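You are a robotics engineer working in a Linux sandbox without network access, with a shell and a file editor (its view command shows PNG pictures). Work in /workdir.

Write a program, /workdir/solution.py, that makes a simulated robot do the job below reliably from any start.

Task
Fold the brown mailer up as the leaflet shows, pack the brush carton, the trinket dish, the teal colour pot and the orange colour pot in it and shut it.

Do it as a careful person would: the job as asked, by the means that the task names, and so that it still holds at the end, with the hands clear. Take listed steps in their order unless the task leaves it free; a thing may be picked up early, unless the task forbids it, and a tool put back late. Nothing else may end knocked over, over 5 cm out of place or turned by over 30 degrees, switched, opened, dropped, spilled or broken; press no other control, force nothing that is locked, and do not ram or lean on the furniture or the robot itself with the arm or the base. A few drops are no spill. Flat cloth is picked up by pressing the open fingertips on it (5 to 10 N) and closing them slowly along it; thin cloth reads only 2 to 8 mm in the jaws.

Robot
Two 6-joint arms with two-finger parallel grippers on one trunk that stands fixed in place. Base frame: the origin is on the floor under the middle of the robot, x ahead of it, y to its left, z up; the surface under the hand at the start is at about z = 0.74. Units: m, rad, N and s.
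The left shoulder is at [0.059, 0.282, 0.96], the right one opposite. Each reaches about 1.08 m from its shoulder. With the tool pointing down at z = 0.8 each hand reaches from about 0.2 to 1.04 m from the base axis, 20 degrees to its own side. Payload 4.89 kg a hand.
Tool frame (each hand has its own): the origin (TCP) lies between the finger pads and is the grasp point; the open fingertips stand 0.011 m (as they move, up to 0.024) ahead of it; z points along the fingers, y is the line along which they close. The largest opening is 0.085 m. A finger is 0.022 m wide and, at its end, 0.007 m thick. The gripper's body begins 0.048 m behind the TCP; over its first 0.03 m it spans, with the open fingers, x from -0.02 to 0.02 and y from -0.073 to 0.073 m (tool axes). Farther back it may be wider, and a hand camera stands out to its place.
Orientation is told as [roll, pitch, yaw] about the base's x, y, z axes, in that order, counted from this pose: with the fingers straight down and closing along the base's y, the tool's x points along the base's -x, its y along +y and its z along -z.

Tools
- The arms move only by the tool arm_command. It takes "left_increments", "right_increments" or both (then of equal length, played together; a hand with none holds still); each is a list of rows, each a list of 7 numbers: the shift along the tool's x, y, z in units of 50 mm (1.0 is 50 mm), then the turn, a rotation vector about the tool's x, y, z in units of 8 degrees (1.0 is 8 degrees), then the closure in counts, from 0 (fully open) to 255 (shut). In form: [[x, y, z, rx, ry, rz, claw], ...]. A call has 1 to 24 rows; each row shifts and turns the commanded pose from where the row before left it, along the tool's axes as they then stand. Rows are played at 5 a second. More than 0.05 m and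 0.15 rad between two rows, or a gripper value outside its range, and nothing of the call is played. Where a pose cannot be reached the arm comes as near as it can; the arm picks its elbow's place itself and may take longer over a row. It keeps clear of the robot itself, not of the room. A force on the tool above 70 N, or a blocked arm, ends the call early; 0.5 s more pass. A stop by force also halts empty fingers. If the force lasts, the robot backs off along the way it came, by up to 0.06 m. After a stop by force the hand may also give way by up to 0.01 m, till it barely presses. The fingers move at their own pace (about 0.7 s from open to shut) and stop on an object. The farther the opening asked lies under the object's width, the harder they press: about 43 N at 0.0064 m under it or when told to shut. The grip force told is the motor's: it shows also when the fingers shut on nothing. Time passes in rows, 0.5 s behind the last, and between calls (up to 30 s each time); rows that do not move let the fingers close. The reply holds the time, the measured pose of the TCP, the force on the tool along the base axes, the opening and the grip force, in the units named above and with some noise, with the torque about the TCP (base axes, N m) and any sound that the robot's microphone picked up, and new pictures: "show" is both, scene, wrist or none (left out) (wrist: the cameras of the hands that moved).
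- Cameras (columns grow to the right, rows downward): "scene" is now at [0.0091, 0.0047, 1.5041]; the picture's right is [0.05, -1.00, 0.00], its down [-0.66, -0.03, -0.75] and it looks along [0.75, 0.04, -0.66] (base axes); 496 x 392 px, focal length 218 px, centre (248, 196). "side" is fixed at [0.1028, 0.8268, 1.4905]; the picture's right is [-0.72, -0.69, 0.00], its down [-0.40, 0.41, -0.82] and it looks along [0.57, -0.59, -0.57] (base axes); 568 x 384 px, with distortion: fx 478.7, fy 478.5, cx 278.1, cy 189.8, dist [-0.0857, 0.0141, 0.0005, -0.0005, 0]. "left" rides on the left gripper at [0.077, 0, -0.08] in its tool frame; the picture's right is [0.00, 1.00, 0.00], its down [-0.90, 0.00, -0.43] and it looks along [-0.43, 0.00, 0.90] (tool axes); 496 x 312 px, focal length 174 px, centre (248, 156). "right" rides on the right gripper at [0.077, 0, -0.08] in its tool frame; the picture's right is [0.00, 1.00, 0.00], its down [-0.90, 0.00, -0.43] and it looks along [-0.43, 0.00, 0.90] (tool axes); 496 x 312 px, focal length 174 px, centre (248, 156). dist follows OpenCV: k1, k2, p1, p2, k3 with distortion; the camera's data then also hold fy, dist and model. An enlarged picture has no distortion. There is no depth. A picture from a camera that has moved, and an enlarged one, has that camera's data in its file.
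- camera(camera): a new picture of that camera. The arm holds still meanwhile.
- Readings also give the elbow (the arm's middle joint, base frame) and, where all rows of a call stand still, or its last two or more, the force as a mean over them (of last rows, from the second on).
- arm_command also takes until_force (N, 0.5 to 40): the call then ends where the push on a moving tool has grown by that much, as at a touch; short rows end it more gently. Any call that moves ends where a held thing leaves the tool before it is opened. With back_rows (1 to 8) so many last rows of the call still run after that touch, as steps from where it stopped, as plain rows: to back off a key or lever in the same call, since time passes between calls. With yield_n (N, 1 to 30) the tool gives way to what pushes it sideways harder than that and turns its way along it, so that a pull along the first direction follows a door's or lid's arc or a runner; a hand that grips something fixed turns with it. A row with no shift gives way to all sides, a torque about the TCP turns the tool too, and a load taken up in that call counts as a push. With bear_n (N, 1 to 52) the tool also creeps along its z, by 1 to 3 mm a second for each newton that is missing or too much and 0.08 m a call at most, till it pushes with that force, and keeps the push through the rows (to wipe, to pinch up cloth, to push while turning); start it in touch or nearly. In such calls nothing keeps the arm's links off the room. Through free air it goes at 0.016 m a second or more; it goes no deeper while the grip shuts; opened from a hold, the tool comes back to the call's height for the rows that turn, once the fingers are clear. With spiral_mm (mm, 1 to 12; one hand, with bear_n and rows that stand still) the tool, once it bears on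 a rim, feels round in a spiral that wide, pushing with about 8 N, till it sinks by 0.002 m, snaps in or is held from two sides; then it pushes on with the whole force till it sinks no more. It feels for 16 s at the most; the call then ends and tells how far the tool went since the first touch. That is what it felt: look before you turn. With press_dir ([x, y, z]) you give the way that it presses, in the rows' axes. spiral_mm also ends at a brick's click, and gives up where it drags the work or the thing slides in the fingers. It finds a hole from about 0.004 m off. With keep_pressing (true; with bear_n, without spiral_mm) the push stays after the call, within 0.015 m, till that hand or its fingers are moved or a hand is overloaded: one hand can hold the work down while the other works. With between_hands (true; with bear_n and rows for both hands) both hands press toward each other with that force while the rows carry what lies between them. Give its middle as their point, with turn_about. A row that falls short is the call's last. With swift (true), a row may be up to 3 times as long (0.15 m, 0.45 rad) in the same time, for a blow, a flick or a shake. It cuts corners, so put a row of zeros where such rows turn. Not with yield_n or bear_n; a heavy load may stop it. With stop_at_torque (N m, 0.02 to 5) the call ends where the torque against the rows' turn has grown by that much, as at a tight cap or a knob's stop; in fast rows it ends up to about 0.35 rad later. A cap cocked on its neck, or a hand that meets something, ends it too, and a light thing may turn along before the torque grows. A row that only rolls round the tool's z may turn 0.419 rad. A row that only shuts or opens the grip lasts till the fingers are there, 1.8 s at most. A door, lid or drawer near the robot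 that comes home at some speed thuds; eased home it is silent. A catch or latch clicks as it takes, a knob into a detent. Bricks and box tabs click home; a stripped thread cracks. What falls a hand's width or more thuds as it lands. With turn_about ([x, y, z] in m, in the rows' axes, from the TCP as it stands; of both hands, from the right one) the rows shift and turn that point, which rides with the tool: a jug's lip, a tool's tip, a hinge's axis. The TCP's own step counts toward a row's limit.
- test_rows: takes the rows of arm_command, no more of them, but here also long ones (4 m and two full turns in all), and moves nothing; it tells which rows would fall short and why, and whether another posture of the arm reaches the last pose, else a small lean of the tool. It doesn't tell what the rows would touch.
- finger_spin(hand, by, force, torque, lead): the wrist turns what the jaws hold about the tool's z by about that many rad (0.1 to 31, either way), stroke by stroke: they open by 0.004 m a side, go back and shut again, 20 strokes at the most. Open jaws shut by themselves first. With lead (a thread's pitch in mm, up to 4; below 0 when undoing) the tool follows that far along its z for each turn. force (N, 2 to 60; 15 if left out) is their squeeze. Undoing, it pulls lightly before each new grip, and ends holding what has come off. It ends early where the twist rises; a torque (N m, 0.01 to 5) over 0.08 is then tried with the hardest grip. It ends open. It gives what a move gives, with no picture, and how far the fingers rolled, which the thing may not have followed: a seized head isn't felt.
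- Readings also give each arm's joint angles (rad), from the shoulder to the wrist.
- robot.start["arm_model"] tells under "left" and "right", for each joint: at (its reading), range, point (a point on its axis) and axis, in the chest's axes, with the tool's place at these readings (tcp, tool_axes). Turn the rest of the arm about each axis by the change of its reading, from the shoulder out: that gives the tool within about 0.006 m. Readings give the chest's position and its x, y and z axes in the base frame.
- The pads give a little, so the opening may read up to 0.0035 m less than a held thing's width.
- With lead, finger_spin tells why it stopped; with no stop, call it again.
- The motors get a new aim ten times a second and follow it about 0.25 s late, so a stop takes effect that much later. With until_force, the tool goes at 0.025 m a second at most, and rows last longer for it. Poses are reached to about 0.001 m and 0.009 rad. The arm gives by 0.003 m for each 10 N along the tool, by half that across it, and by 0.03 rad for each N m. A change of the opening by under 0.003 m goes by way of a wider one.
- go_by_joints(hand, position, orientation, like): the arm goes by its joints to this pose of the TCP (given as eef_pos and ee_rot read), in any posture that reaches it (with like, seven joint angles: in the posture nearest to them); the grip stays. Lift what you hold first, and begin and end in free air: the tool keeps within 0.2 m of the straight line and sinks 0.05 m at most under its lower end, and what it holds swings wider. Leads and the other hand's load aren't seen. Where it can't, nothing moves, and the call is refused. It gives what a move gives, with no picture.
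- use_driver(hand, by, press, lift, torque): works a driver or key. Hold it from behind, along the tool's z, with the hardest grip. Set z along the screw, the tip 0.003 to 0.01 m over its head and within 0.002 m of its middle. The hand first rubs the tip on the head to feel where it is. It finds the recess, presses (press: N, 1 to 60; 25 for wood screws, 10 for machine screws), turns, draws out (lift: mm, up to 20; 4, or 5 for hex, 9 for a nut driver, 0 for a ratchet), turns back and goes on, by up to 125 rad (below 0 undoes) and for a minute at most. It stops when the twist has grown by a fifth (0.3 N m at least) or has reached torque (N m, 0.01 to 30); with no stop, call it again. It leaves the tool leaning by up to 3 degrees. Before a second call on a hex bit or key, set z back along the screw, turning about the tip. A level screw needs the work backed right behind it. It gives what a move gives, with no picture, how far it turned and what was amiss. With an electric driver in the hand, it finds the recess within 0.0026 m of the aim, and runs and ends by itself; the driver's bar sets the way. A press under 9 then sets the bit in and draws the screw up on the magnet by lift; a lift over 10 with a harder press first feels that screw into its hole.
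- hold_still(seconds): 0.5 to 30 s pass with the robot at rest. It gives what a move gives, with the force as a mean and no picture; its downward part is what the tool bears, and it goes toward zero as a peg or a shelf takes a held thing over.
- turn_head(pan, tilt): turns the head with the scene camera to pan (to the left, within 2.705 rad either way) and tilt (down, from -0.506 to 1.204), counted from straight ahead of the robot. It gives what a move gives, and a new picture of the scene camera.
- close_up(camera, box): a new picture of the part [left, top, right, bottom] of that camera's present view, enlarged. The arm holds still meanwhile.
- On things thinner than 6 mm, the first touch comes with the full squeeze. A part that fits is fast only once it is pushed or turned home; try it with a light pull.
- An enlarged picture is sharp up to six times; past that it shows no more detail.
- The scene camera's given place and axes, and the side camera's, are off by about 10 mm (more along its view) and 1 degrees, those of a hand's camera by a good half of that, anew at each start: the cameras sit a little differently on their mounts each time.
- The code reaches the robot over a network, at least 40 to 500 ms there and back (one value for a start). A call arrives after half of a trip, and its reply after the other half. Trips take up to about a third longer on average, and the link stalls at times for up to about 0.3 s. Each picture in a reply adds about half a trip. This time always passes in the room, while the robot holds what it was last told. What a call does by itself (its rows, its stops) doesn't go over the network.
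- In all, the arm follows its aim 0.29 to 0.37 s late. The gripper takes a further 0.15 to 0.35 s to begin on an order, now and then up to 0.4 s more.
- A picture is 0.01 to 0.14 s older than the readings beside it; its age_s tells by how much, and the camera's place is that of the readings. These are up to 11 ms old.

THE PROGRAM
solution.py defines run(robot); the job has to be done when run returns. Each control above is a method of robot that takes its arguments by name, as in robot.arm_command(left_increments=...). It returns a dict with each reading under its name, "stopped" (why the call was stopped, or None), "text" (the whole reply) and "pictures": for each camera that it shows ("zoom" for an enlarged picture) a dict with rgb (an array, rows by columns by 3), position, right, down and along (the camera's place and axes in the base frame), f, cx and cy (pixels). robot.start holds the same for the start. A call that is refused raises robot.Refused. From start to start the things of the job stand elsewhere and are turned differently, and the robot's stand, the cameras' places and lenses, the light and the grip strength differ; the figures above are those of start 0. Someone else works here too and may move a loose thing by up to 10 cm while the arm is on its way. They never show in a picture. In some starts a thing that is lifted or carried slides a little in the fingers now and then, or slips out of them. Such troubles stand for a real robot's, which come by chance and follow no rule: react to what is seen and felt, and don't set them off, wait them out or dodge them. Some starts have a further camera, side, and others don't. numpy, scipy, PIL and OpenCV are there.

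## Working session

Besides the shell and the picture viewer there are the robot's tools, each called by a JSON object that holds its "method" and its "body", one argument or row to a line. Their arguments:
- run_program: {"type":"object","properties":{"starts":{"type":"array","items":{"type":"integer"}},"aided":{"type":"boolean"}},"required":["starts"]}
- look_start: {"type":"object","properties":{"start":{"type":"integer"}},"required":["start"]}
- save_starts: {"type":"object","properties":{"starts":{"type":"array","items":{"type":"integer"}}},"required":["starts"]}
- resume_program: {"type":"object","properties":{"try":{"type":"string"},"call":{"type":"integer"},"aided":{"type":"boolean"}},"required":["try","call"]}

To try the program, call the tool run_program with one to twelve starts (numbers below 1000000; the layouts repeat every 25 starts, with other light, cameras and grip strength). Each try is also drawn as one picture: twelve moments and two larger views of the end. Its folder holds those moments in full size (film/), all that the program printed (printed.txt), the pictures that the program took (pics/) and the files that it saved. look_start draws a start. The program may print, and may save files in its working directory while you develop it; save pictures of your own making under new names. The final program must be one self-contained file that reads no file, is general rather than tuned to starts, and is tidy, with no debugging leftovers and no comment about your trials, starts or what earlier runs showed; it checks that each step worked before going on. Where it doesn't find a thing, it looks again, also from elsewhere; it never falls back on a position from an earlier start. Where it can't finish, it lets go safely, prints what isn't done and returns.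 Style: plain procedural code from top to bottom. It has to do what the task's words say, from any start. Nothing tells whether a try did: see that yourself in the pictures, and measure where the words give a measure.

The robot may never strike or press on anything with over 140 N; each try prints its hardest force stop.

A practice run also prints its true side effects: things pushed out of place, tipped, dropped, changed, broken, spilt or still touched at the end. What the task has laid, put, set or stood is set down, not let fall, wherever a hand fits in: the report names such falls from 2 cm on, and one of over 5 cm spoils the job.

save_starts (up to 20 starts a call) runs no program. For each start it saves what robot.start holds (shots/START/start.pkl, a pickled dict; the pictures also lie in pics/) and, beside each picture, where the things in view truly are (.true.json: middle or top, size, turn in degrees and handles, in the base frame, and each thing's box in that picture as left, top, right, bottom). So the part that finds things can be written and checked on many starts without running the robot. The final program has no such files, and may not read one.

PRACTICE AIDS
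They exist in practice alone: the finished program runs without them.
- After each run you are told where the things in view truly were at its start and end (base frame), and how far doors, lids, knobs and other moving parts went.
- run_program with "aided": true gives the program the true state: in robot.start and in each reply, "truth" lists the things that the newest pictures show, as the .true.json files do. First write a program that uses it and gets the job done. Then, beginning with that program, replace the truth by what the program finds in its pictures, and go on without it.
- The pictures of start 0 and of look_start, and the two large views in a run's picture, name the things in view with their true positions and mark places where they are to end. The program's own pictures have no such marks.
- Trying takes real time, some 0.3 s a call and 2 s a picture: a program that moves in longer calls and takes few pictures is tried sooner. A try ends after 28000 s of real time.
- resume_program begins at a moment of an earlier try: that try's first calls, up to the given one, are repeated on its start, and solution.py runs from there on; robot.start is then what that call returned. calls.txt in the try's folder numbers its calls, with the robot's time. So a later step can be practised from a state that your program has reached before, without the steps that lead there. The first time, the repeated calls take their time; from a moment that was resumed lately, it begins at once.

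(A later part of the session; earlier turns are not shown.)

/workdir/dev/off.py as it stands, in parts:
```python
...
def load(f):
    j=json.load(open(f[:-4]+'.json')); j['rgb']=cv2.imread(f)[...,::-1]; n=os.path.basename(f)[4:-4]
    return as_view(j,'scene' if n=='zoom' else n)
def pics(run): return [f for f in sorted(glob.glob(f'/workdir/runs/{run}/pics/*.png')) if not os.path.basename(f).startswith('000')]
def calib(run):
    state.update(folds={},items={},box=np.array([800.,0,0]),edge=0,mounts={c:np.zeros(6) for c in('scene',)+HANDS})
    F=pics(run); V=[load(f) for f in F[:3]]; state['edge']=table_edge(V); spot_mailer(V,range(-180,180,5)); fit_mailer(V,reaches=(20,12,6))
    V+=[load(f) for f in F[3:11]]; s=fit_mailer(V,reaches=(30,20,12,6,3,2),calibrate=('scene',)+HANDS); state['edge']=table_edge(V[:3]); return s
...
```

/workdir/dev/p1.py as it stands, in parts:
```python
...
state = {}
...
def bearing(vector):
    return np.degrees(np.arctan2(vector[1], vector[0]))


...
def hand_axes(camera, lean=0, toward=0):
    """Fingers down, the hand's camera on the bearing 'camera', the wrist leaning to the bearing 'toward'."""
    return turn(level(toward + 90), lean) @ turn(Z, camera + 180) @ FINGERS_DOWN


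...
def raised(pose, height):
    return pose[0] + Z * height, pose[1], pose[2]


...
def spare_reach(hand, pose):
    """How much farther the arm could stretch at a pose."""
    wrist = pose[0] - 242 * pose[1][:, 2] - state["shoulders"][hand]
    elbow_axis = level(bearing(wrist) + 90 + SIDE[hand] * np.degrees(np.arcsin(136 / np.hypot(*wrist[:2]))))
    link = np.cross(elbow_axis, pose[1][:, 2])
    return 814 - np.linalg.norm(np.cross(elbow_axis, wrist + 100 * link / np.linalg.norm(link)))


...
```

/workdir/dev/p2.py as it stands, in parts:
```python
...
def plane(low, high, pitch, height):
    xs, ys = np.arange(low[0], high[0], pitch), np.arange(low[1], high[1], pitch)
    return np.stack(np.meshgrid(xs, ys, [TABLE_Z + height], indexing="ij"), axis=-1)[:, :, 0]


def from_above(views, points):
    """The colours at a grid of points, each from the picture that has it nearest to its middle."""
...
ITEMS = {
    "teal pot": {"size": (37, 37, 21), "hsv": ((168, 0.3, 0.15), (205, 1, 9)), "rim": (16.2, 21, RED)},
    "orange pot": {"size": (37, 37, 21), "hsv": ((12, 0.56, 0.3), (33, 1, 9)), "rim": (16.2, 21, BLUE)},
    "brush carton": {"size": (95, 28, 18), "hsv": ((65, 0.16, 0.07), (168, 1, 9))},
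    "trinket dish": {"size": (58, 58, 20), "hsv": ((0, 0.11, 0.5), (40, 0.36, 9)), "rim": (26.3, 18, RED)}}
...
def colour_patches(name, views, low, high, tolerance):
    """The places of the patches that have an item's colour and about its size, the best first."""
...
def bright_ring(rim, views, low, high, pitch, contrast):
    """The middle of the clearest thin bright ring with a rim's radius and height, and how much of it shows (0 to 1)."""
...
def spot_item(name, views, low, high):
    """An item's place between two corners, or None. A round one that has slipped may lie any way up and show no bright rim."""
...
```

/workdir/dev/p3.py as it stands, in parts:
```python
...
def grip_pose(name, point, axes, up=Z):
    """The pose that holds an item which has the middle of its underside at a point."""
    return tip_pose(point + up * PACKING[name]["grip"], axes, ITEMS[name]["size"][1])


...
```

```bash
cd /workdir && cat dev/p2.py && ls runs/101_start95/pics | head -40 && cat dev/off.py
```

```text
# ---------------------------------------------------------------- pictures

def as_view(picture, camera):
    """A picture with its camera's data, its colours scaled so that the bare table top is white."""
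    view = {"camera": camera, "rgb": picture["rgb"].astype(np.float32) + 1, "position": np.array(picture["position"]) * 1000,
            "axes": np.stack([picture["right"], picture["down"], picture["along"]], axis=1),
            "f": picture["f"], "centre": np.array([picture["cx"], picture["cy"]])}
    view["rgb"] /= table_colour(view)
    return view


def table_colour(view):
    pixels = project(view, plane((660, -400), (1060, 400), 8, 0))
    bare = colours_at({"rgb": view["rgb"] * (1 - cover(view, panel_outlines(state["box"], state["folds"])))[..., None]}, pixels)
    bare = bare[bare[..., 2] > 0.5 * np.percentile(view["rgb"][..., 2], 99)]
    if len(bare) < 20:
        bare = view["rgb"].reshape(-1, 3)
    return np.median(bare[bare[:, 2] >= np.percentile(bare[:, 2], 60)], axis=0)


def look(camera):
    """A new picture. A hand's camera is placed by the arm's readings, which are finer than the picture's own data."""
    view = as_view(state["robot"].camera(camera=camera)["pictures"][camera], camera)
    if camera in HANDS:
        position, axes, _ = measured(camera)
        offset, tilt = state["seats"].setdefault(camera, (axes.T @ (view["position"] - position), axes.T @ view["axes"]))
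        view.update(position=position + axes @ offset, axes=axes @ tilt)
    return view


def look_closely(low, high):
    """An enlarged picture from the head of the space between two corners."""
    corners = np.array([[x, y, z] for x in (low[0], high[0]) for y in (low[1], high[1]) for z in (low[2], high[2])])
    whole = state["head view"]
    pixels = np.clip(project(whole, corners), 0, whole["rgb"].shape[1::-1])
    box = [int(n) for n in (*pixels.min(axis=0), *pixels.max(axis=0))]
    return as_view(state["robot"].close_up(camera="scene", box=box)["pictures"]["zoom"], "scene")


def camera_pose(view):
    """Where the camera is, with the error of its mount taken out."""
    mount = state["mounts"][view["camera"]]
    return view["position"] + view["axes"] @ mount[:3], view["axes"] @ Rotation.from_rotvec(np.radians(mount[3:])).as_matrix()


def project(view, points):
    position, axes = camera_pose(view)
    local = (points - position) @ axes
    return view["centre"] + view["f"] * local[..., :2] / np.maximum(local[..., 2:], 1)


def cast(view, points, height):
    """Where points appear, seen from a camera, on the level plane at a height."""
    position = camera_pose(view)[0]
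    return (position + (points - position) * (TABLE_Z + height - position[2]) / (points[..., 2:] - position[2]))[..., :2]


def colours_at(view, pixels):
    """Black outside the picture."""
    return cv2.remap(view["rgb"], (pixels - 0.5).astype(np.float32), None, cv2.INTER_LINEAR)


def plane(low, high, pitch, height):
    xs, ys = np.arange(low[0], high[0], pitch), np.arange(low[1], high[1], pitch)
    return np.stack(np.meshgrid(xs, ys, [TABLE_Z + height], indexing="ij"), axis=-1)[:, :, 0]


def from_above(views, points):
    """The colours at a grid of points, each from the picture that has it nearest to its middle."""
    image, best = np.zeros(points.shape, np.float32), np.zeros(points.shape[:2])
    for view in views:
        pixels = project(view, points)
        margin = np.minimum(pixels, view["rgb"].shape[1::-1] - pixels).min(axis=-1) - 1
        better = margin > best
        image[better], best[better] = colours_at(view, pixels)[better], margin[better]
    return image


def tones(rgb):
    """Brightness, warmth (red over blue) and greenness (green over the other two)."""
    red, green, blue = np.moveaxis(np.log(rgb + 0.02), -1, 0)
    return rgb.mean(axis=-1), red - blue, green - (red + blue) / 2


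def is_card(rgb):
    bright, warm, green = tones(rgb)
    return (bright > 0.15) & (warm > 0.25) & (warm < 1.8) & (abs(green - np.interp(warm, [0.5, 1.8], [0.06, 0.49])) < 0.12)


def is_table(rgb):
    bright, warm, green = tones(rgb)
    return (bright > 0.35) & (abs(warm) < 0.2) & (abs(green) < 0.07)


# ---------------------------------------------------------------- the mailer's shape

def rectangle(u0, u1, v0, v1):
    return [(u0, v0), (u1, v0), (u1, v1), (u0, v1)]


def arc(centre, radius, first, last):
    return [tuple(centre + radius * unit(angle)) for angle in np.linspace(first, last, 6)]


def cut_pattern():
    """Each panel of the flat blank: the panel it hangs on, a point and the axis of that crease, its outline."""
    panels = {
        "base": (None, (0, 0), X, rectangle(-90.8, 90.8, -56, 56)),
        "front wall": ("base", (0, -56), -X, rectangle(-88.3, 88.3, -109.8, -56)),
        "back wall": ("base", (0, 56), X, rectangle(-88.3, 88.3, 56, 110.4)),
        "lid": ("back wall", (0, 110.4), X, rectangle(-82.2, 82.2, 110.4, 219.8)),
        "tuck flap": ("lid", (0, 219.8), X, [(-78, 219.8), (78, 219.8)] + arc((60, 249), 18, 0, 90) + arc((-60, 249), 18, 90, 180))}
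    ear = np.array([(88.3, 57.3), (136, 57.3), (140.8, 62), (140.8, 92.5), (116, 106.3), (88.3, 108.3)])
    wing = [(82.2, 112), (91, 114), (98.5, 118), (106.5, 125), (118.4, 140), (128.5, 158), (128.5, 198.5), (82.2, 214.5)]
    inner = [(149.4, 53.8), (201.8, 50.2), (201.8, 40), (203.5, 40), (203.5, 20), (201.8, 20)]
    for hand in HANDS:
        for name, parent, crease, outline in (
                ("front ear", "front wall", 88.3, ear * (1, -1)),
                ("back ear", "back wall", 88.3, ear),
                ("wing", "lid", 82.2, wing),
                ("outer wall", "base", 90.8, rectangle(90.8, 144.9, -56.8, 56.8)),
                ("wall top", hand + " outer wall", 144.9, rectangle(144.9, 149.4, -55, 55)),
                ("inner wall", hand + " wall top", 149.4, inner + [(u, -v) for u, v in inner[::-1]])):
            panels[f"{hand} {name}"] = parent, (SIDE[hand] * crease, 0), -SIDE[hand] * Y, np.array(outline) * (SIDE[hand], 1)
    return panels


def edge_marks(outline):
    """Points along an outline, each with the direction of its edge and the way out of the panel."""
    marks = []
    for start, end in zip(outline, np.roll(outline, -1, axis=0)):
        length = np.linalg.norm(end - start)
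        along = (end - start) / length
        out = np.array([along[1], -along[0]])
        out *= np.sign(out @ (start - outline.mean(axis=0)))
        count = int(length / 5)
        marks += [(start + along * length * (k + 1) / (count + 1), along, out) for k in range(count)]
    return np.array(marks).reshape(-1, 3, 2)


PANELS = cut_pattern()
MARKS = {name: edge_marks(np.array(panel[3], float)) for name, panel in PANELS.items()}


def panel_frames(box, folds):
    """For each panel the origin and the two axes that carry the flat pattern's (u, v) to the card's middle layer."""
    frames = {None: (np.zeros(3), np.eye(3))}
    for name, (parent, point, axis, _) in PANELS.items():
        origin, axes = frames[parent]
        hinge, fold = np.append(point, 0), turn(axis, folds.get(name, 0))
        frames[name] = origin + axes @ (hinge - fold @ hinge), axes @ fold
    place = np.stack([level(box[2] + 90), level(box[2]), Z])
    middle = np.array([box[0], box[1], TABLE_Z + 1])
    return {name: (middle + frames[name][0] @ place, frames[name][1].T[:2] @ place) for name in PANELS}


def panel_outlines(box, folds):
    return [origin + np.array(PANELS[name][3]) @ axes for name, (origin, axes) in panel_frames(box, folds).items()]


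def mark_places(box, folds):
    frames = panel_frames(box, folds)
    marks = np.concatenate([MARKS[name] @ axes + np.outer([1, 0, 0], origin) for name, (origin, axes) in frames.items()])
    return marks[:, 0], marks[:, 1], marks[:, 2]


def cover(view, outlines):
    """The pixels of a picture that some panels fill."""
    covered = np.zeros(view["rgb"].shape[:2], np.uint8)
    for outline in outlines:
        cv2.fillPoly(covered, [np.int32(np.clip(project(view, outline) - 0.5, -1e4, 1e4) * 16)], 1, shift=4)
    return covered


def match_edges(view, reach):
    """Finds, up to 'reach' mm from where the model has them, the edges of the card against the table.

    Gives the marks that were found, where they lie in the picture, the edges' normals there and how many were not hidden.
    """
    points, along, out = mark_places(state["box"], state["folds"])
    sight = points - camera_pose(view)[0]
    across = np.cross(along, sight)
    across /= np.linalg.norm(across, axis=1, keepdims=True)
    across *= np.sign((across * out).sum(axis=1, keepdims=True))
    half_thickness = abs((across * np.cross(along, out)).sum(axis=1))
    pixels = project(view, points)
    normals = (project(view, points + along) - pixels)[:, ::-1] * (1, -1)
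    normals /= np.linalg.norm(normals, axis=1, keepdims=True) + 1e-9
    scale = ((project(view, points + across) - pixels) * normals).sum(axis=1)
    normals *= np.sign(scale)[:, None]
    scale = abs(scale)

    size = np.array(view["rgb"].shape[1::-1])
    covered = cover(view, panel_outlines(state["box"], state["folds"]))
    sought = ((pixels > 6) & (pixels < size - 6)).all(axis=1) & (cast(view, points, 0)[:, 0] > state["edge"])
    for offset in (2.5, 4.5, 7):
        probes = np.clip(pixels + offset * normals, 0, size - 1).astype(int)
        sought &= covered[probes[:, 1], probes[:, 0]] == 0
    marks = np.flatnonzero(sought)
    if len(marks) == 0:
        return marks, pixels[marks], normals[marks], 0

    pixels, normals, scale, half_thickness = pixels[marks], normals[marks], scale[marks], half_thickness[marks]
    span = np.ceil(min(reach * scale.max(), 60)) + 5
    offsets = np.arange(-span, span + 0.1, 0.5)
    lines = (pixels + (half_thickness * scale)[:, None] * normals)[:, None] + offsets[:, None] * normals[:, None]
    rgb = sum(colours_at(view, lines + aside * normals[:, None, ::-1] * (1, -1)) for aside in (-1, 0, 1)) / 3
    paleness = rgb[..., 2] - 0.35 * (rgb[..., 0] + rgb[..., 1])
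    rise = ndimage.gaussian_filter1d(paleness, 2, axis=1, order=1)
    likely = np.roll(is_card(rgb), 7, axis=1) & np.roll(is_table(rgb), -7, axis=1) & (rise > 0.008)
    likely &= (rise >= np.roll(rise, 1, axis=1)) & (rise >= np.roll(rise, -1, axis=1))
    likely &= abs(offsets) <= np.minimum(reach * scale + 1, span - 4)[:, None]
    peak = np.where(likely, rise / (1 + (offsets / span) ** 2 * 4), 0).argmax(axis=1)
    found = np.flatnonzero(likely.any(axis=1))
    before, top, after = (rise[found, peak[found] + k] for k in (-1, 0, 1))
    shift = offsets[peak[found]] + 0.25 * (before - after) / (before - 2 * top + after - 1e-9)
    beside = rgb[:, len(offsets) // 2 + np.array([-7, 7])]
    in_sight = (is_card(beside) | is_table(beside)).all(axis=1) | likely.any(axis=1)
    return marks[found], pixels[found] + shift[:, None] * normals[found], normals[found], in_sight.sum()


def fit_mailer(views, loose=(), reaches=(12, 6, 3, 2), calibrate=()):
    """Fits the mailer's place, the angles of its loose panels and the named cameras' mounts to the pictures.

    Gives the share of the expected edge that was found where the fitted model has it.
    """
    def adopt(numbers):
        state["box"] = numbers[:3]
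        state["folds"].update(zip(loose, numbers[3:]))
        state["mounts"].update(zip(calibrate, numbers[3 + len(loose):].reshape(-1, 6)))

    def edge_errors():
        points = mark_places(state["box"], state["folds"])[0]
        return np.concatenate([((project(view, points[marks]) - pixels) * normals).sum(axis=1)
                               for view, (marks, pixels, normals, _) in zip(views, matches)])

    def misfit(numbers):
        adopt(numbers)
        return np.concatenate([edge_errors() * weights, (numbers - expected) / spread])

    known = [*state["box"], *(state["folds"].get(name, 0) for name in loose)]
    numbers = np.concatenate([known, *(state["mounts"][camera] for camera in calibrate)])
    expected = np.concatenate([known, np.zeros(6 * len(calibrate))])
    spread = np.array([20, 20, 8] + [10] * len(loose) + [5, 5, 7, 0.6, 0.6, 0.6] * len(calibrate))
    for reach in reaches:
        matches = [match_edges(view, reach) for view in views]
        for _ in range(3):
            weights = 1 / np.sqrt(1 + (edge_errors() / (reach / 4)) ** 2)
            errors = misfit(numbers)
            slopes = np.stack([misfit(numbers + nudge) - errors for nudge in np.diag(spread) * 1e-3], axis=1) * 1e3
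            numbers = numbers - spread * np.linalg.lstsq(slopes, errors, rcond=None)[0]
            adopt(numbers)
    return (abs(edge_errors()) < 1.5).sum() / max(60, sum(match[3] for match in matches))


def swing_panels(views, names):
    """Sets each named panel to the angle at which the model covers most card and least table, the nearest where that is unclear."""
    top = [np.array([(x, y, TABLE_Z) for x, y in rectangle(state["edge"] + 3, 1060, -450, 450)])]
    evidence = [is_card(view["rgb"]) * cover(view, top).astype(np.float32) - is_table(view["rgb"]) for view in views]
    for name in names:
        angles = np.arange(-30, 150, 6)
        scores = -3.0 * abs(angles - state["folds"][name])
        for k, angle in enumerate(angles):
            outlines = panel_outlines(state["box"], {**state["folds"], name: angle})
            scores[k] += sum((cover(view, outlines) * card).sum() for view, card in zip(views, evidence))
        state["folds"][name] = angles[scores.argmax()]


def spot_mailer(views, headings):
    """Takes the mailer's rough place from the patch of card colour on the table. Gives how well that fits (0 to 1)."""
    points = plane((100, -850), (1550, 850), 5, 1)
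    card = np.float32(is_card(from_above(views, points)) - 0.5) * (points[..., 0] > state["edge"])
    best, last = -np.inf, state["box"][:2]
    for heading in headings:
        shape = np.zeros((161, 161), np.float32)
        for outline in panel_outlines((*last, heading), state["folds"]):
            cv2.fillPoly(shape, [np.int32(((cast(views[0], outline, 1) - last)[:, ::-1] / 5 + 80) * 16)], 1, shift=4)
        _, score, _, (column, row) = cv2.minMaxLoc(cv2.matchTemplate(card, shape, cv2.TM_CCORR) / shape.sum())
        if score > best:
            best, state["box"] = score, np.append(points[row + 80, column + 80, :2], heading)
    return best + 0.5


# ---------------------------------------------------------------- the things on the table

RED, BLUE = 0, 2
ITEMS = {
    "teal pot": {"size": (37, 37, 21), "hsv": ((168, 0.3, 0.15), (205, 1, 9)), "rim": (16.2, 21, RED)},
    "orange pot": {"size": (37, 37, 21), "hsv": ((12, 0.56, 0.3), (33, 1, 9)), "rim": (16.2, 21, BLUE)},
    "brush carton": {"size": (95, 28, 18), "hsv": ((65, 0.16, 0.07), (168, 1, 9))},
    "trinket dish": {"size": (58, 58, 20), "hsv": ((0, 0.11, 0.5), (40, 0.36, 9)), "rim": (26.3, 18, RED)}}


def footprint(name, place):
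    """Points round an item's outline on the table. A place is (x, y, bearing of the item's length)."""
    length, width, _ = ITEMS[name]["size"]
    if length == width:
        outline = np.array([unit(angle) for angle in range(0, 360, 20)])
    else:
        outline = np.array([(along, across) for along in np.linspace(-1, 1, 9) for across in (-1, 1)])
    return place[:2] + outline * (length / 2, width / 2) @ np.array([unit(place[2]), unit(place[2] + 90)])


def silhouette(name, place, view, height):
    """The outline that an item has in a picture, cast on the level plane at a height."""
    outline = footprint(name, place)
    corners = np.concatenate([np.c_[outline, np.full(len(outline), TABLE_Z + z)] for z in (0, ITEMS[name]["size"][2])])
    return cv2.convexHull(np.float32(cast(view, corners, height)))


def patch_measures(hull):
    """The middle, the long direction and the two sides of a convex outline."""
    moments = cv2.moments(hull)
    _, sides, angle = cv2.minAreaRect(hull)
    return np.array([moments["m10"] / moments["m00"], moments["m01"] / moments["m00"], angle + 90 * (sides[1] > sides[0])]), np.sort(sides)


def colour_patches(name, views, low, high, tolerance):
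    """The places of the patches that have an item's colour and about its size, the best first."""
    item = ITEMS[name]
    height = item["size"][2] / 2
    points = plane(low, high, 1, height)
    mask = cv2.inRange(cv2.cvtColor(from_above(views, points), cv2.COLOR_RGB2HSV), *np.array(item["hsv"], float))
    mask = cv2.morphologyEx(mask, cv2.MORPH_CLOSE, np.ones((5, 5), np.uint8))
    mask = cv2.morphologyEx(mask, cv2.MORPH_OPEN, np.ones((3, 3), np.uint8))
    found = []
    for contour in cv2.findContours(mask, cv2.RETR_EXTERNAL, cv2.CHAIN_APPROX_SIMPLE)[0]:
        hull = cv2.convexHull(np.float32(contour[..., ::-1] + points[0, 0, :2]))
        if cv2.contourArea(hull) > 200:
            place, sides = patch_measures(hull)
            seen_at, expected = patch_measures(silhouette(name, place, views[0], height))
            place[:2] -= seen_at[:2] - place[:2]
            found.append((abs(sides + 1 - expected).max(), place))
    return [place for misfit, place in sorted(found, key=lambda patch: patch[0]) if misfit < tolerance]


def bright_ring(rim, views, low, high, pitch, contrast):
    """The middle of the clearest thin bright ring with a rim's radius and height, and how much of it shows (0 to 1)."""
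    radius, height, channel = rim
    points = plane(np.subtract(low, radius + 5), np.add(high, radius + 5), pitch, height)
    image = cv2.GaussianBlur(np.log(from_above(views, points)[..., channel] + 0.1), None, 0.7 / pitch)
    votes = np.zeros_like(image)
    for angle in range(0, 360, 12):
        inner, ring, outer = (cv2.warpAffine(image, np.c_[np.eye(2), -unit(angle)[::-1] * (radius + step) / pitch], image.shape[::-1])
                              for step in (-3.5, 0, 3.5))
        votes += np.tanh((2 * ring - inner - outer - abs(inner - outer) / 3) / contrast) / 30
    border = int((radius + 5) / pitch)
    _, score, _, (column, row) = cv2.minMaxLoc(votes[border:-border, border:-border])
    return points[row + border, column + border, :2], score


def spot_item(name, views, low, high):
    """An item's place between two corners, or None. A round one that has slipped may lie any way up and show no bright rim."""
    item = ITEMS[name]
    if "rim" not in item:
        return next(iter(colour_patches(name, views, low, high, 12)), None)
    areas = [(low, high)]
    vivid = name != "trinket dish"
    if vivid:
        areas = [(place[:2] - 16, place[:2] + 16) for place in colour_patches(name, views, low, high, 28)]
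    middle, score = max((bright_ring(item["rim"], views, *area, 1, 0.12) for area in areas), key=lambda ring: ring[1], default=(0, 0))
    if score > (0.5 if vivid else 0.68):
        return np.append(bright_ring(item["rim"], views, middle - 3, middle + 3, 0.25, 0.6)[0], 0)
    if name in state["slipped"]:
        places = [place for place in colour_patches(name, views, low, high, 20) if vivid or not is_in_box(place)]
        return next((place * (1, 1, 0) for place in places if distance(place, state["slipped"][name]) < 220), None)
    return None


def stray_patches(view, places):
    """The middles of the patches in the open box that are neither card nor one of the items with known places."""
    def filled(outline):
        return cv2.fillPoly(np.zeros(points.shape[:2], np.uint8), [np.int32((outline - points[0, 0, :2])[:, ::-1])], 1)

    points = plane(state["box"][:2] - 140, state["box"][:2] + 140, 1, 20)
    rgb = from_above([view], points)
    stray = filled(cast(view, np.array([box_point(u, v, 54) for u, v in rectangle(-82, 82, -54, 54)]), 20))
    stray &= ~is_card(rgb) & ((tones(rgb)[0] > 0.3) | (tones(rgb)[1] < 0.25))
    for name, place in places.items():
        stray &= 1 - cv2.dilate(filled(silhouette(name, place, view, 20)[:, 0]), np.ones((5, 5), np.uint8))
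    stray = cv2.morphologyEx(cv2.morphologyEx(stray, cv2.MORPH_CLOSE, np.ones((3, 3), np.uint8)), cv2.MORPH_OPEN, np.ones((11, 11), np.uint8))
    contours = cv2.findContours(stray, cv2.RETR_EXTERNAL, cv2.CHAIN_APPROX_SIMPLE)[0]
    return [patch_measures(cv2.convexHull(np.float32(contour[..., ::-1] + points[0, 0, :2])))[0]
            for contour in contours if cv2.contourArea(contour) > 350]


def table_edge(views):
    """The x of the table's near edge."""
    points = plane((450, -350), (800, 350), 2, 0)
    bright = np.percentile(from_above(views, points)[..., 2], 75, axis=1)
    return points[np.argmax(bright > 0.8 * bright.max()), 0, 0]


def clutter(views):
    """Points on the table that are taken by other things than the mailer and its items."""
    points = plane((state["edge"] + 10, -600), (1140, 600), 3, 0)
    taken = np.ones(points.shape[:2], bool)
    for view in views:
        rgb = from_above([view], points)
        bright = np.log(rgb.mean(axis=-1) + 0.02)
        taken &= ~is_table(rgb) | (ndimage.maximum_filter(bright, 3) - ndimage.minimum_filter(bright, 3) > 0.17)
    known = np.zeros(taken.shape, np.uint8)
    outlines = [cast(views[0], outline, 0) for outline in panel_outlines(state["box"], state["folds"])]
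    for outline in outlines + [silhouette(name, place, views[0], 0)[:, 0] for name, place in state["items"].items()]:
        cv2.fillPoly(known, [np.int32((outline - points[0, 0, :2])[:, ::-1] / 3 + 0.5)], 1)
    taken &= ~ndimage.binary_dilation(known, iterations=4)
    return points[ndimage.binary_opening(taken, np.ones((3, 3)))][:, :2]
000_left.json
000_left.png
000_right.json
000_right.png
000_scene.json
000_scene.png
000_side.json
000_side.png
002_zoom.json
002_zoom.png
003_zoom.json
003_zoom.png
004_zoom.json
004_zoom.png
008_left.json
008_left.png
012_left.json
012_left.png
016_left.json
016_left.png
020_left.json
020_left.png
025_right.json
025_right.png
029_right.json
029_right.png
033_right.json
033_right.png
037_right.json
037_right.png
040_zoom.json
040_zoom.png
041_left.json
041_left.png
042_right.json
042_right.png
044_zoom.json
044_zoom.png
045_zoom.json
045_zoom.png
import glob,json,cv2,numpy as np,os
exec(''.join(open(f).read() for f in sorted(glob.glob('/workdir/dev/p[0-9]*.py'))))
np.set_printoptions(precision=1,suppress=True,linewidth=200)
def load(f):
    j=json.load(open(f[:-4]+'.json')); j['rgb']=cv2.imread(f)[...,::-1]; n=os.path.basename(f)[4:-4]
    return as_view(j,'scene' if n=='zoom' else n)
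def pics(run): return [f for f in sorted(glob.glob(f'/workdir/runs/{run}/pics/*.png')) if not os.path.basename(f).startswith('000')]
def calib(run):
    state.update(folds={},items={},box=np.array([800.,0,0]),edge=0,mounts={c:np.zeros(6) for c in('scene',)+HANDS})
    F=pics(run); V=[load(f) for f in F[:3]]; state['edge']=table_edge(V); spot_mailer(V,range(-180,180,5)); fit_mailer(V,reaches=(20,12,6))
    V+=[load(f) for f in F[3:11]]; s=fit_mailer(V,reaches=(30,20,12,6,3,2),calibrate=('scene',)+HANDS); state['edge']=table_edge(V[:3]); return s
def obs(run,n,box,folds,exp):
    F=pics(run); k=[i for i,f in enumerate(F) if os.path.basename(f).startswith(f'{n:03d}')][0]
    state['box']=np.array(box,float); state['folds']={**folds,**exp}; V=[load(f) for f in F[k:k+3]]; L=list(exp)
    if L: fit_mailer(V,L,(12,6)); swing_panels(V,L)
    s=fit_mailer(V,L); print(run,n,f's{s:.2f}',state['box'],{k:round(state['folds'][k],1) for k in L}); return V
SHUT={'front wall':86,'back wall':88,'lid':90,'tuck flap':92,**{f'{h} {p}':90 for h in HANDS for p in('outer wall','wall top','inner wall','front ear','back ear')},'left wing':95,'right wing':95}
import pickle
def make_state(run,step,call):
    old=pickle.load(open('/workdir/runs/078_start116/state17.pkl','rb'))[0]
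    state.update(clicks=0,carried=None,slipped={},seats={},shoulders=old['shoulders'],clutter=np.array([[2000.,0]]),home=np.array([state['edge']+62,state['box'][1],0]),aim=None)
    b,f=state['box'],state['folds']; state['box'],state['folds']=np.array([800.,0,0]),{}
    state['head view']=load(f'/workdir/runs/{run}/pics/000_scene.png'); state['box'],state['folds']=b,f
    pickle.dump((dict(state),call,50),open(f'/workdir/runs/{run}/state{step:02d}.pkl','wb'))
```

View /workdir/runs/101_start70/film.png

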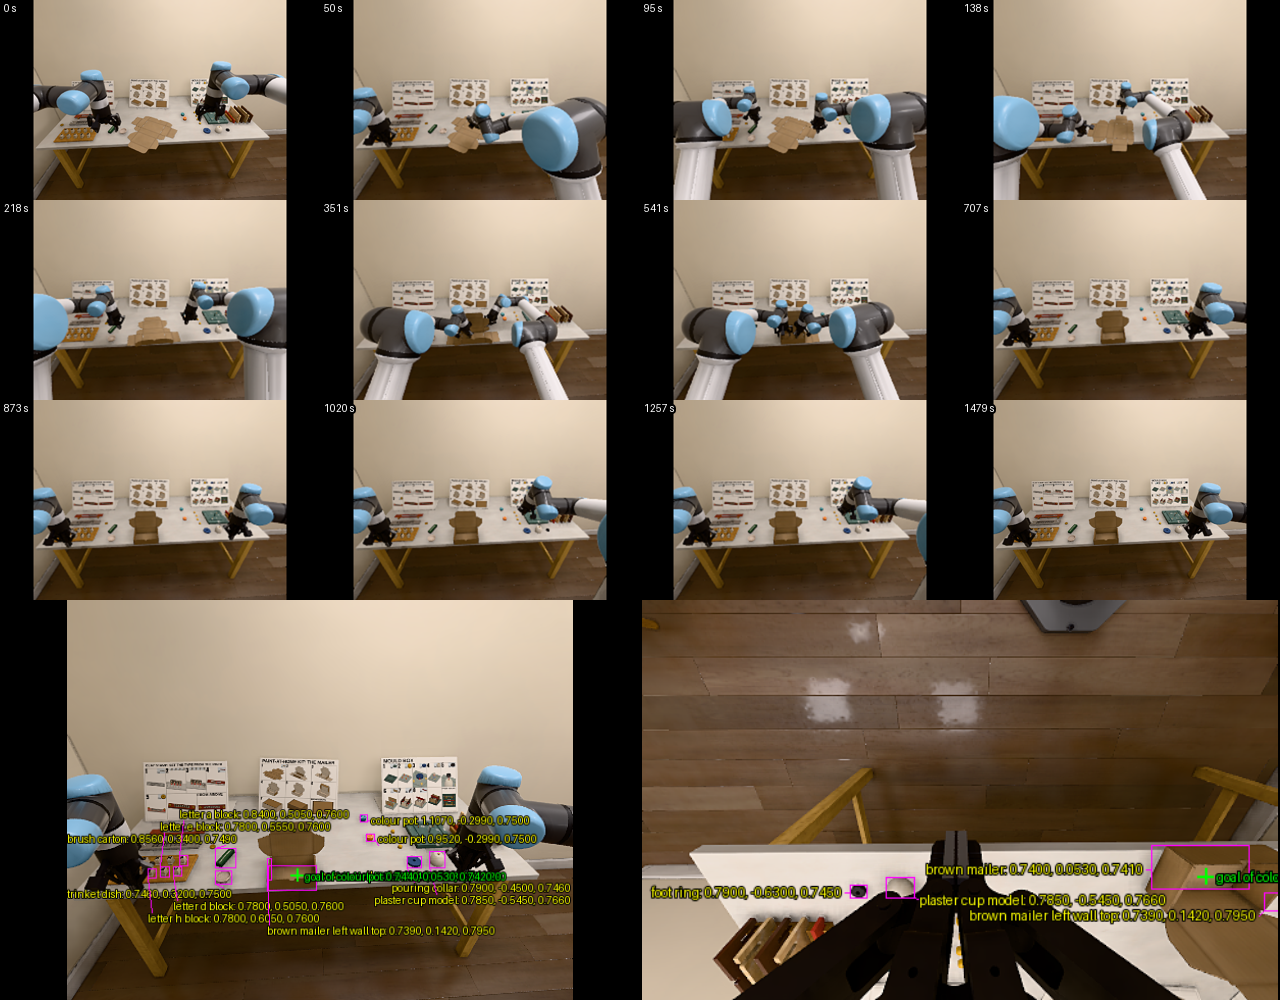

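```bash
cd /workdir && cat > /tmp/d.py <<'E'
exec(open('/workdir/dev/off.py').read())
run='101_start95'
print(calib(run), state['edge'], state['box'])
F=pics(run)
print([os.path.basename(f) for f in F[11:30]])
tiles=[]
sets=[[f for f in F if os.path.basename(f)[:3] in('044','045','046')]]+[[f] for f in F[17:24] if 'zoom' not in f]
for s in sets:
    V=[load(f) for f in s]
    pts=plane((900,-360),(1060,-240),0.5,10)
    im=from_above(V,pts)
    hsv=cv2.cvtColor(from_above(V,plane((940,-311),(965,-287),3,15)),cv2.COLOR_RGB2HSV).reshape(-1,3)
    print([os.path.basename(f) for f in s], 'hsv pct',np.round(np.percentile(hsv,[10,50,90],axis=0),2).tolist())
    for n in ('orange pot','teal pot'):
        P=colour_patches(n,V,(state['edge'],-560),(1090,560),28)
        print('  ',n,[(p.round().tolist(),round(bright_ring(ITEMS[n]['rim'],V,p[:2]-16,p[:2]+16,1,0.12)[1],2)) for p in P], 'all',[p.round().tolist() for p in colour_patches(n,V,(900,-360),(1060,-240),999)])
    print('   ring at truth',bright_ring(ITEMS['orange pot']['rim'],V,np.array([936,-315]),np.array([968,-283]),1,0.12))
    tiles.append(np.clip(im[::-1,::-1]*200,0,255).astype(np.uint8))
cv2.imwrite('/workdir/view/m.png',np.hstack(tiles)[...,::-1])
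E
python /tmp/d.py
```

```text
0.9690210656753407 694.0 [868.6  -5.1 150.8]
['040_zoom.png', '041_left.png', '042_right.png', '044_zoom.png', '045_zoom.png', '046_zoom.png', '050_left.png', '055_left.png', '060_right.png', '065_right.png', '071_zoom.png', '072_left.png', '073_right.png', '075_zoom.png', '076_zoom.png', '077_zoom.png', '081_left.png', '086_left.png', '091_right.png']
['044_zoom.png', '045_zoom.png', '046_zoom.png'] hsv pct [[21.03, 0.34, 0.92], [21.7, 0.54, 0.99], [26.03, 0.72, 1.02]]
   orange pot [([1043.0, 519.0, 90.0], 0.31)] all [[942.0, -295.0, 70.0]]
   teal pot [([1019.0, -293.0, 169.0], 0.7)] all [[1019.0, -293.0, 169.0]]
   ring at truth (array([ 950.8, -298.2]), 0.5718464255332947)
['050_left.png'] hsv pct [[21.12, 0.34, 0.75], [23.35, 0.49, 0.97], [25.47, 0.7, 1.0]]
   orange pot [([1032.0, 516.0, 90.0], 0.13)] all [[944.0, -293.0, 54.0]]
   teal pot [([1022.0, -295.0, 150.0], 0.44)] all [[1022.0, -295.0, 150.0]]
   ring at truth (array([ 956.8, -302.2]), 0.35940125584602356)
['055_left.png'] hsv pct [[21.16, 0.45, 0.66], [23.2, 0.67, 0.77], [26.51, 0.87, 1.03]]
   orange pot [([1037.0, 517.0, 90.0], 0.11)] all [[953.0, -295.0, 120.0]]
   teal pot [([1026.0, -299.0, 132.0], 0.25)] all [[1026.0, -299.0, 132.0]]
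   ring at truth (array([ 960.8, -308.2]), 0.19153273105621338)
['060_right.png'] hsv pct [[20.37, 0.38, 0.97], [21.54, 0.47, 1.0], [23.91, 0.53, 1.05]]
   orange pot [] all [[935.0, -300.0, 98.0]]
   teal pot [([1016.0, -292.0, 180.0], 0.38)] all [[1016.0, -292.0, 180.0]]
   ring at truth (array([ 951.8, -298.2]), 0.3403508961200714)
['065_right.png'] hsv pct [[19.02, 0.37, 0.75], [20.65, 0.48, 1.0], [22.71, 0.61, 1.05]]
   orange pot [([1031.0, 516.0, 84.0], 0.12)] all [[943.0, -291.0, 50.0]]
   teal pot [([1021.0, -295.0, 148.0], 0.3)] all [[1021.0, -295.0, 148.0]]
   ring at truth (array([ 953.8, -303.2]), 0.20258556306362152)
['072_left.png'] hsv pct [[17.09, 0.35, 0.77], [22.28, 0.43, 0.95], [24.77, 0.82, 1.0]]
   orange pot [] all [[950.0, -287.0, 129.0]]
   teal pot [([1024.0, -291.0, 135.0], 0.28)] all [[1024.0, -291.0, 135.0]]
   ring at truth (array([ 961.8, -296.2]), 0.32847410440444946)
['073_right.png'] hsv pct [[19.56, 0.75, 0.06], [23.94, 0.86, 0.08], [27.58, 0.91, 0.1]]
   orange pot [] all []
   teal pot [] all []
   ring at truth (array([ 960.8, -297.2]), 0.23250730335712433)
```

```bash
cd /workdir && cat > /tmp/e.py <<'E'
exec(open('/workdir/dev/off.py').read())
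run='101_start70'
print(calib(run), state['edge'], state['box'])
state['slipped']={}
F=pics(run); B=[os.path.basename(f) for f in F]
n=0
for i in range(len(F)-2):
    if all('zoom' in b for b in B[i:i+3]) and (i==0 or 'zoom' not in B[i-1]) and int(B[i][:3])<560:
        V=[load(f) for f in F[i:i+3]]
        print(B[i],[None if p is None else p.round().tolist() for p in (spot_item(k,V,(880,-400),(1180,-200)) for k in ('teal pot','orange pot'))])
E
python /tmp/e.py; sed -n '1,3p' runs/101_start70/calls.txt
```

```text
0.9613130128956624 696.0 [869.3  -5.1 150.8]
002_zoom.png [[1019.0, -293.0, 0.0], [952.0, -298.0, 0.0]]
044_zoom.png [[1019.0, -293.0, 0.0], [952.0, -298.0, 0.0]]
051_zoom.png [[1019.0, -293.0, 0.0], [952.0, -299.0, 0.0]]
078_zoom.png [[1019.0, -293.0, 0.0], [952.0, -298.0, 0.0]]
159_zoom.png [[1019.0, -293.0, 0.0], [952.0, -298.0, 0.0]]
188_zoom.png [[1019.0, -293.0, 0.0], [952.0, -299.0, 0.0]]
252_zoom.png [[1019.0, -293.0, 0.0], [952.0, -298.0, 0.0]]
290_zoom.png [[1019.0, -293.0, 0.0], [952.0, -298.0, 0.0]]
335_zoom.png [[1019.0, -293.0, 0.0], [952.0, -298.0, 0.0]]
401_zoom.png [[1019.0, -293.0, 0.0], [952.0, -298.0, 0.0]]
468_zoom.png [[1019.0, -293.0, 0.0], [952.0, -298.0, 0.0]]
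486_zoom.png [None, [952.0, -298.0, 0.0]]
527_zoom.png [None, [952.0, -299.0, 0.0]]
558_zoom.png [None, [952.0, -299.0, 0.0]]
1 2.0 s arm_command
2 2.3 s close_up
3 2.6 s close_up
```

View /workdir/view/m.png

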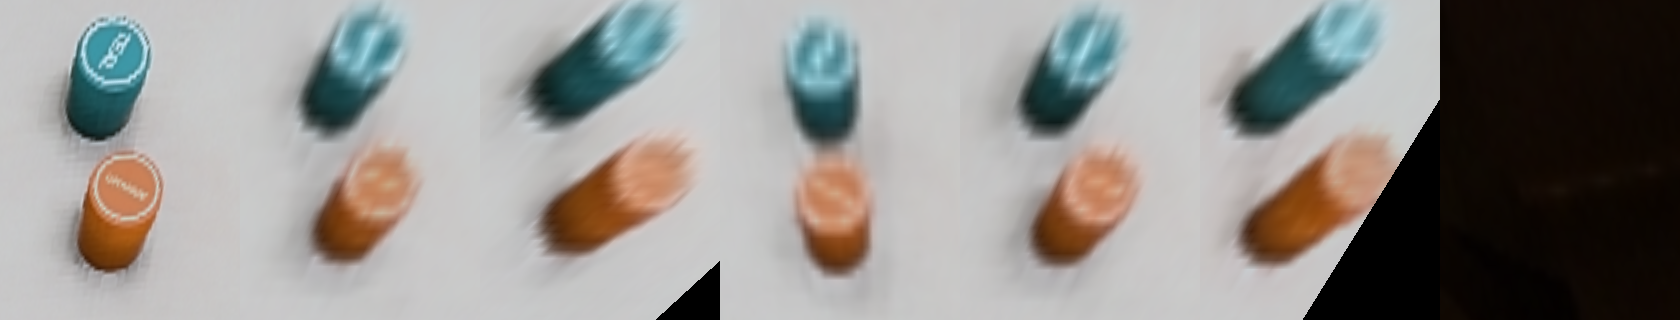

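```bash
cd /workdir && cat > /tmp/f.py <<'E'
exec(open('/workdir/dev/off.py').read())
state['shoulders']=pickle.load(open('/workdir/runs/078_start116/state17.pkl','rb'))[0]['shoulders']
print(state['shoulders'])
for P in ((1060,-299),(1107,-299),(1125,-340)):
    print(P)
    for lean in (25,30,35,40,45,50,55):
        ax=hand_axes(180,lean,bearing(state['shoulders']['right']-(*P,0)))
        g=grip_pose('teal pot',np.array([*P,740.]),ax)
        print('  ',lean,[round(spare_reach('right',raised(g,h))) for h in (0,50,110)],'cam z',round((g[0]+g[1]@(77,0,-80))[2]-740))
s=pickle.load(open(sorted(glob.glob('/workdir/shots/*/start.pkl'))[0],'rb'))
print(s['arm_model']['right']['range'], s['arm_model']['right']['at'])
xs=[]
for f in sorted(glob.glob('/workdir/shots/*/pics/000_scene.true.json')):
    j=json.load(open(f)); T=j if isinstance(j,list) else j.get('things',j)
    try:
        xs.append((f.split('/')[3],[(t['name'][:6],round(t['middle'][0]*1000),round(t['middle'][1]*1000)) for t in T if t['name'] in('colour pot','brush carton','trinket dish') and t['middle'][0]>0.985]))
    except Exception as e: print(e, str(j)[:300]); break
print([x for x in xs if x[1]])
E
python /tmp/f.py; ls runs/101_start70/pics | awk -F_ '$1>=468 && $1<=490'; ls shots | wc -l; cat dev/build.sh
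```

```text
{'left': array([ 60. , 419.8, 960. ]), 'right': array([  60. , -420.2,  960. ])}
(1060, -299)
   25 [19, 19, 13] cam z 70
   30 [36, 36, 32] cam z 60
   35 [50, 51, 49] cam z 50
   40 [61, 64, 64] cam z 39
   45 [70, 75, 76] cam z 28
   50 [76, 82, 85] cam z 17
   55 [79, 87, 92] cam z 6
(1107, -299)
   25 [-28, -29, -33] cam z 70
   30 [-12, -11, -15] cam z 60
   35 [2, 4, 2] cam z 50
   40 [14, 17, 16] cam z 39
   45 [23, 27, 28] cam z 28
   50 [29, 35, 38] cam z 17
   55 [33, 40, 45] cam z 6
(1125, -340)
   25 [-42, -43, -47] cam z 70
   30 [-26, -25, -29] cam z 60
   35 [-12, -10, -12] cam z 49
   40 [0, 3, 2] cam z 39
   45 [9, 13, 14] cam z 28
   50 [15, 21, 24] cam z 17
   55 [19, 26, 30] cam z 6
[[-2.96706, 2.96706], [-1.65806, 1.95477], [0.0, 0.0], [0.03491, 2.86234], [-1.15192, 4.76475], [-2.96706, 2.96706], [-3.05433, 3.05433]] [0.10978, 0.28658, 0.0, 1.44443, 1.73102, 1.5708, 0.10978]
'middle' {'time_s': 0.0, 'things': [{'name': 'brown mailer', 'centre': [0.752, 0.048, 0.741], 'size': [0.181, 0.112, 0.002], 'yaw': -94.0, 'tilt': 0, 'foot_top_z': [0.74, 0.742], 'box': [225, 205, 266, 225]}, {'name': 'brush carton', 'centre': [0.725, 0.344, 0.749], 'size': [0.095, 0.028, 0.018], 'yaw': -128
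[]
468_zoom.json
468_zoom.png
469_zoom.json
469_zoom.png
470_zoom.json
470_zoom.png
471_zoom.json
471_zoom.png
472_left.json
472_left.png
473_right.json
473_right.png
476_right.json
476_right.png
482_zoom.json
482_zoom.png
483_left.json
483_left.png
484_right.json
484_right.png
486_zoom.json
486_zoom.png
487_zoom.json
487_zoom.png
488_zoom.json
488_zoom.png
21
#!/bin/bash
# usage: build.sh [STOP] [RESUME_DIR STEP]
cd /workdir; cat dev/p[0-9]*.py dev/debug.py > solution.py; echo "STOP=${1:-99}" >> solution.py
if [ -n "$2" ]; then echo "RESUME=('$2',$3)" >> solution.py; grep "^$3 " runs/$2/log.txt; else echo "RESUME=None" >> solution.py; fi
```

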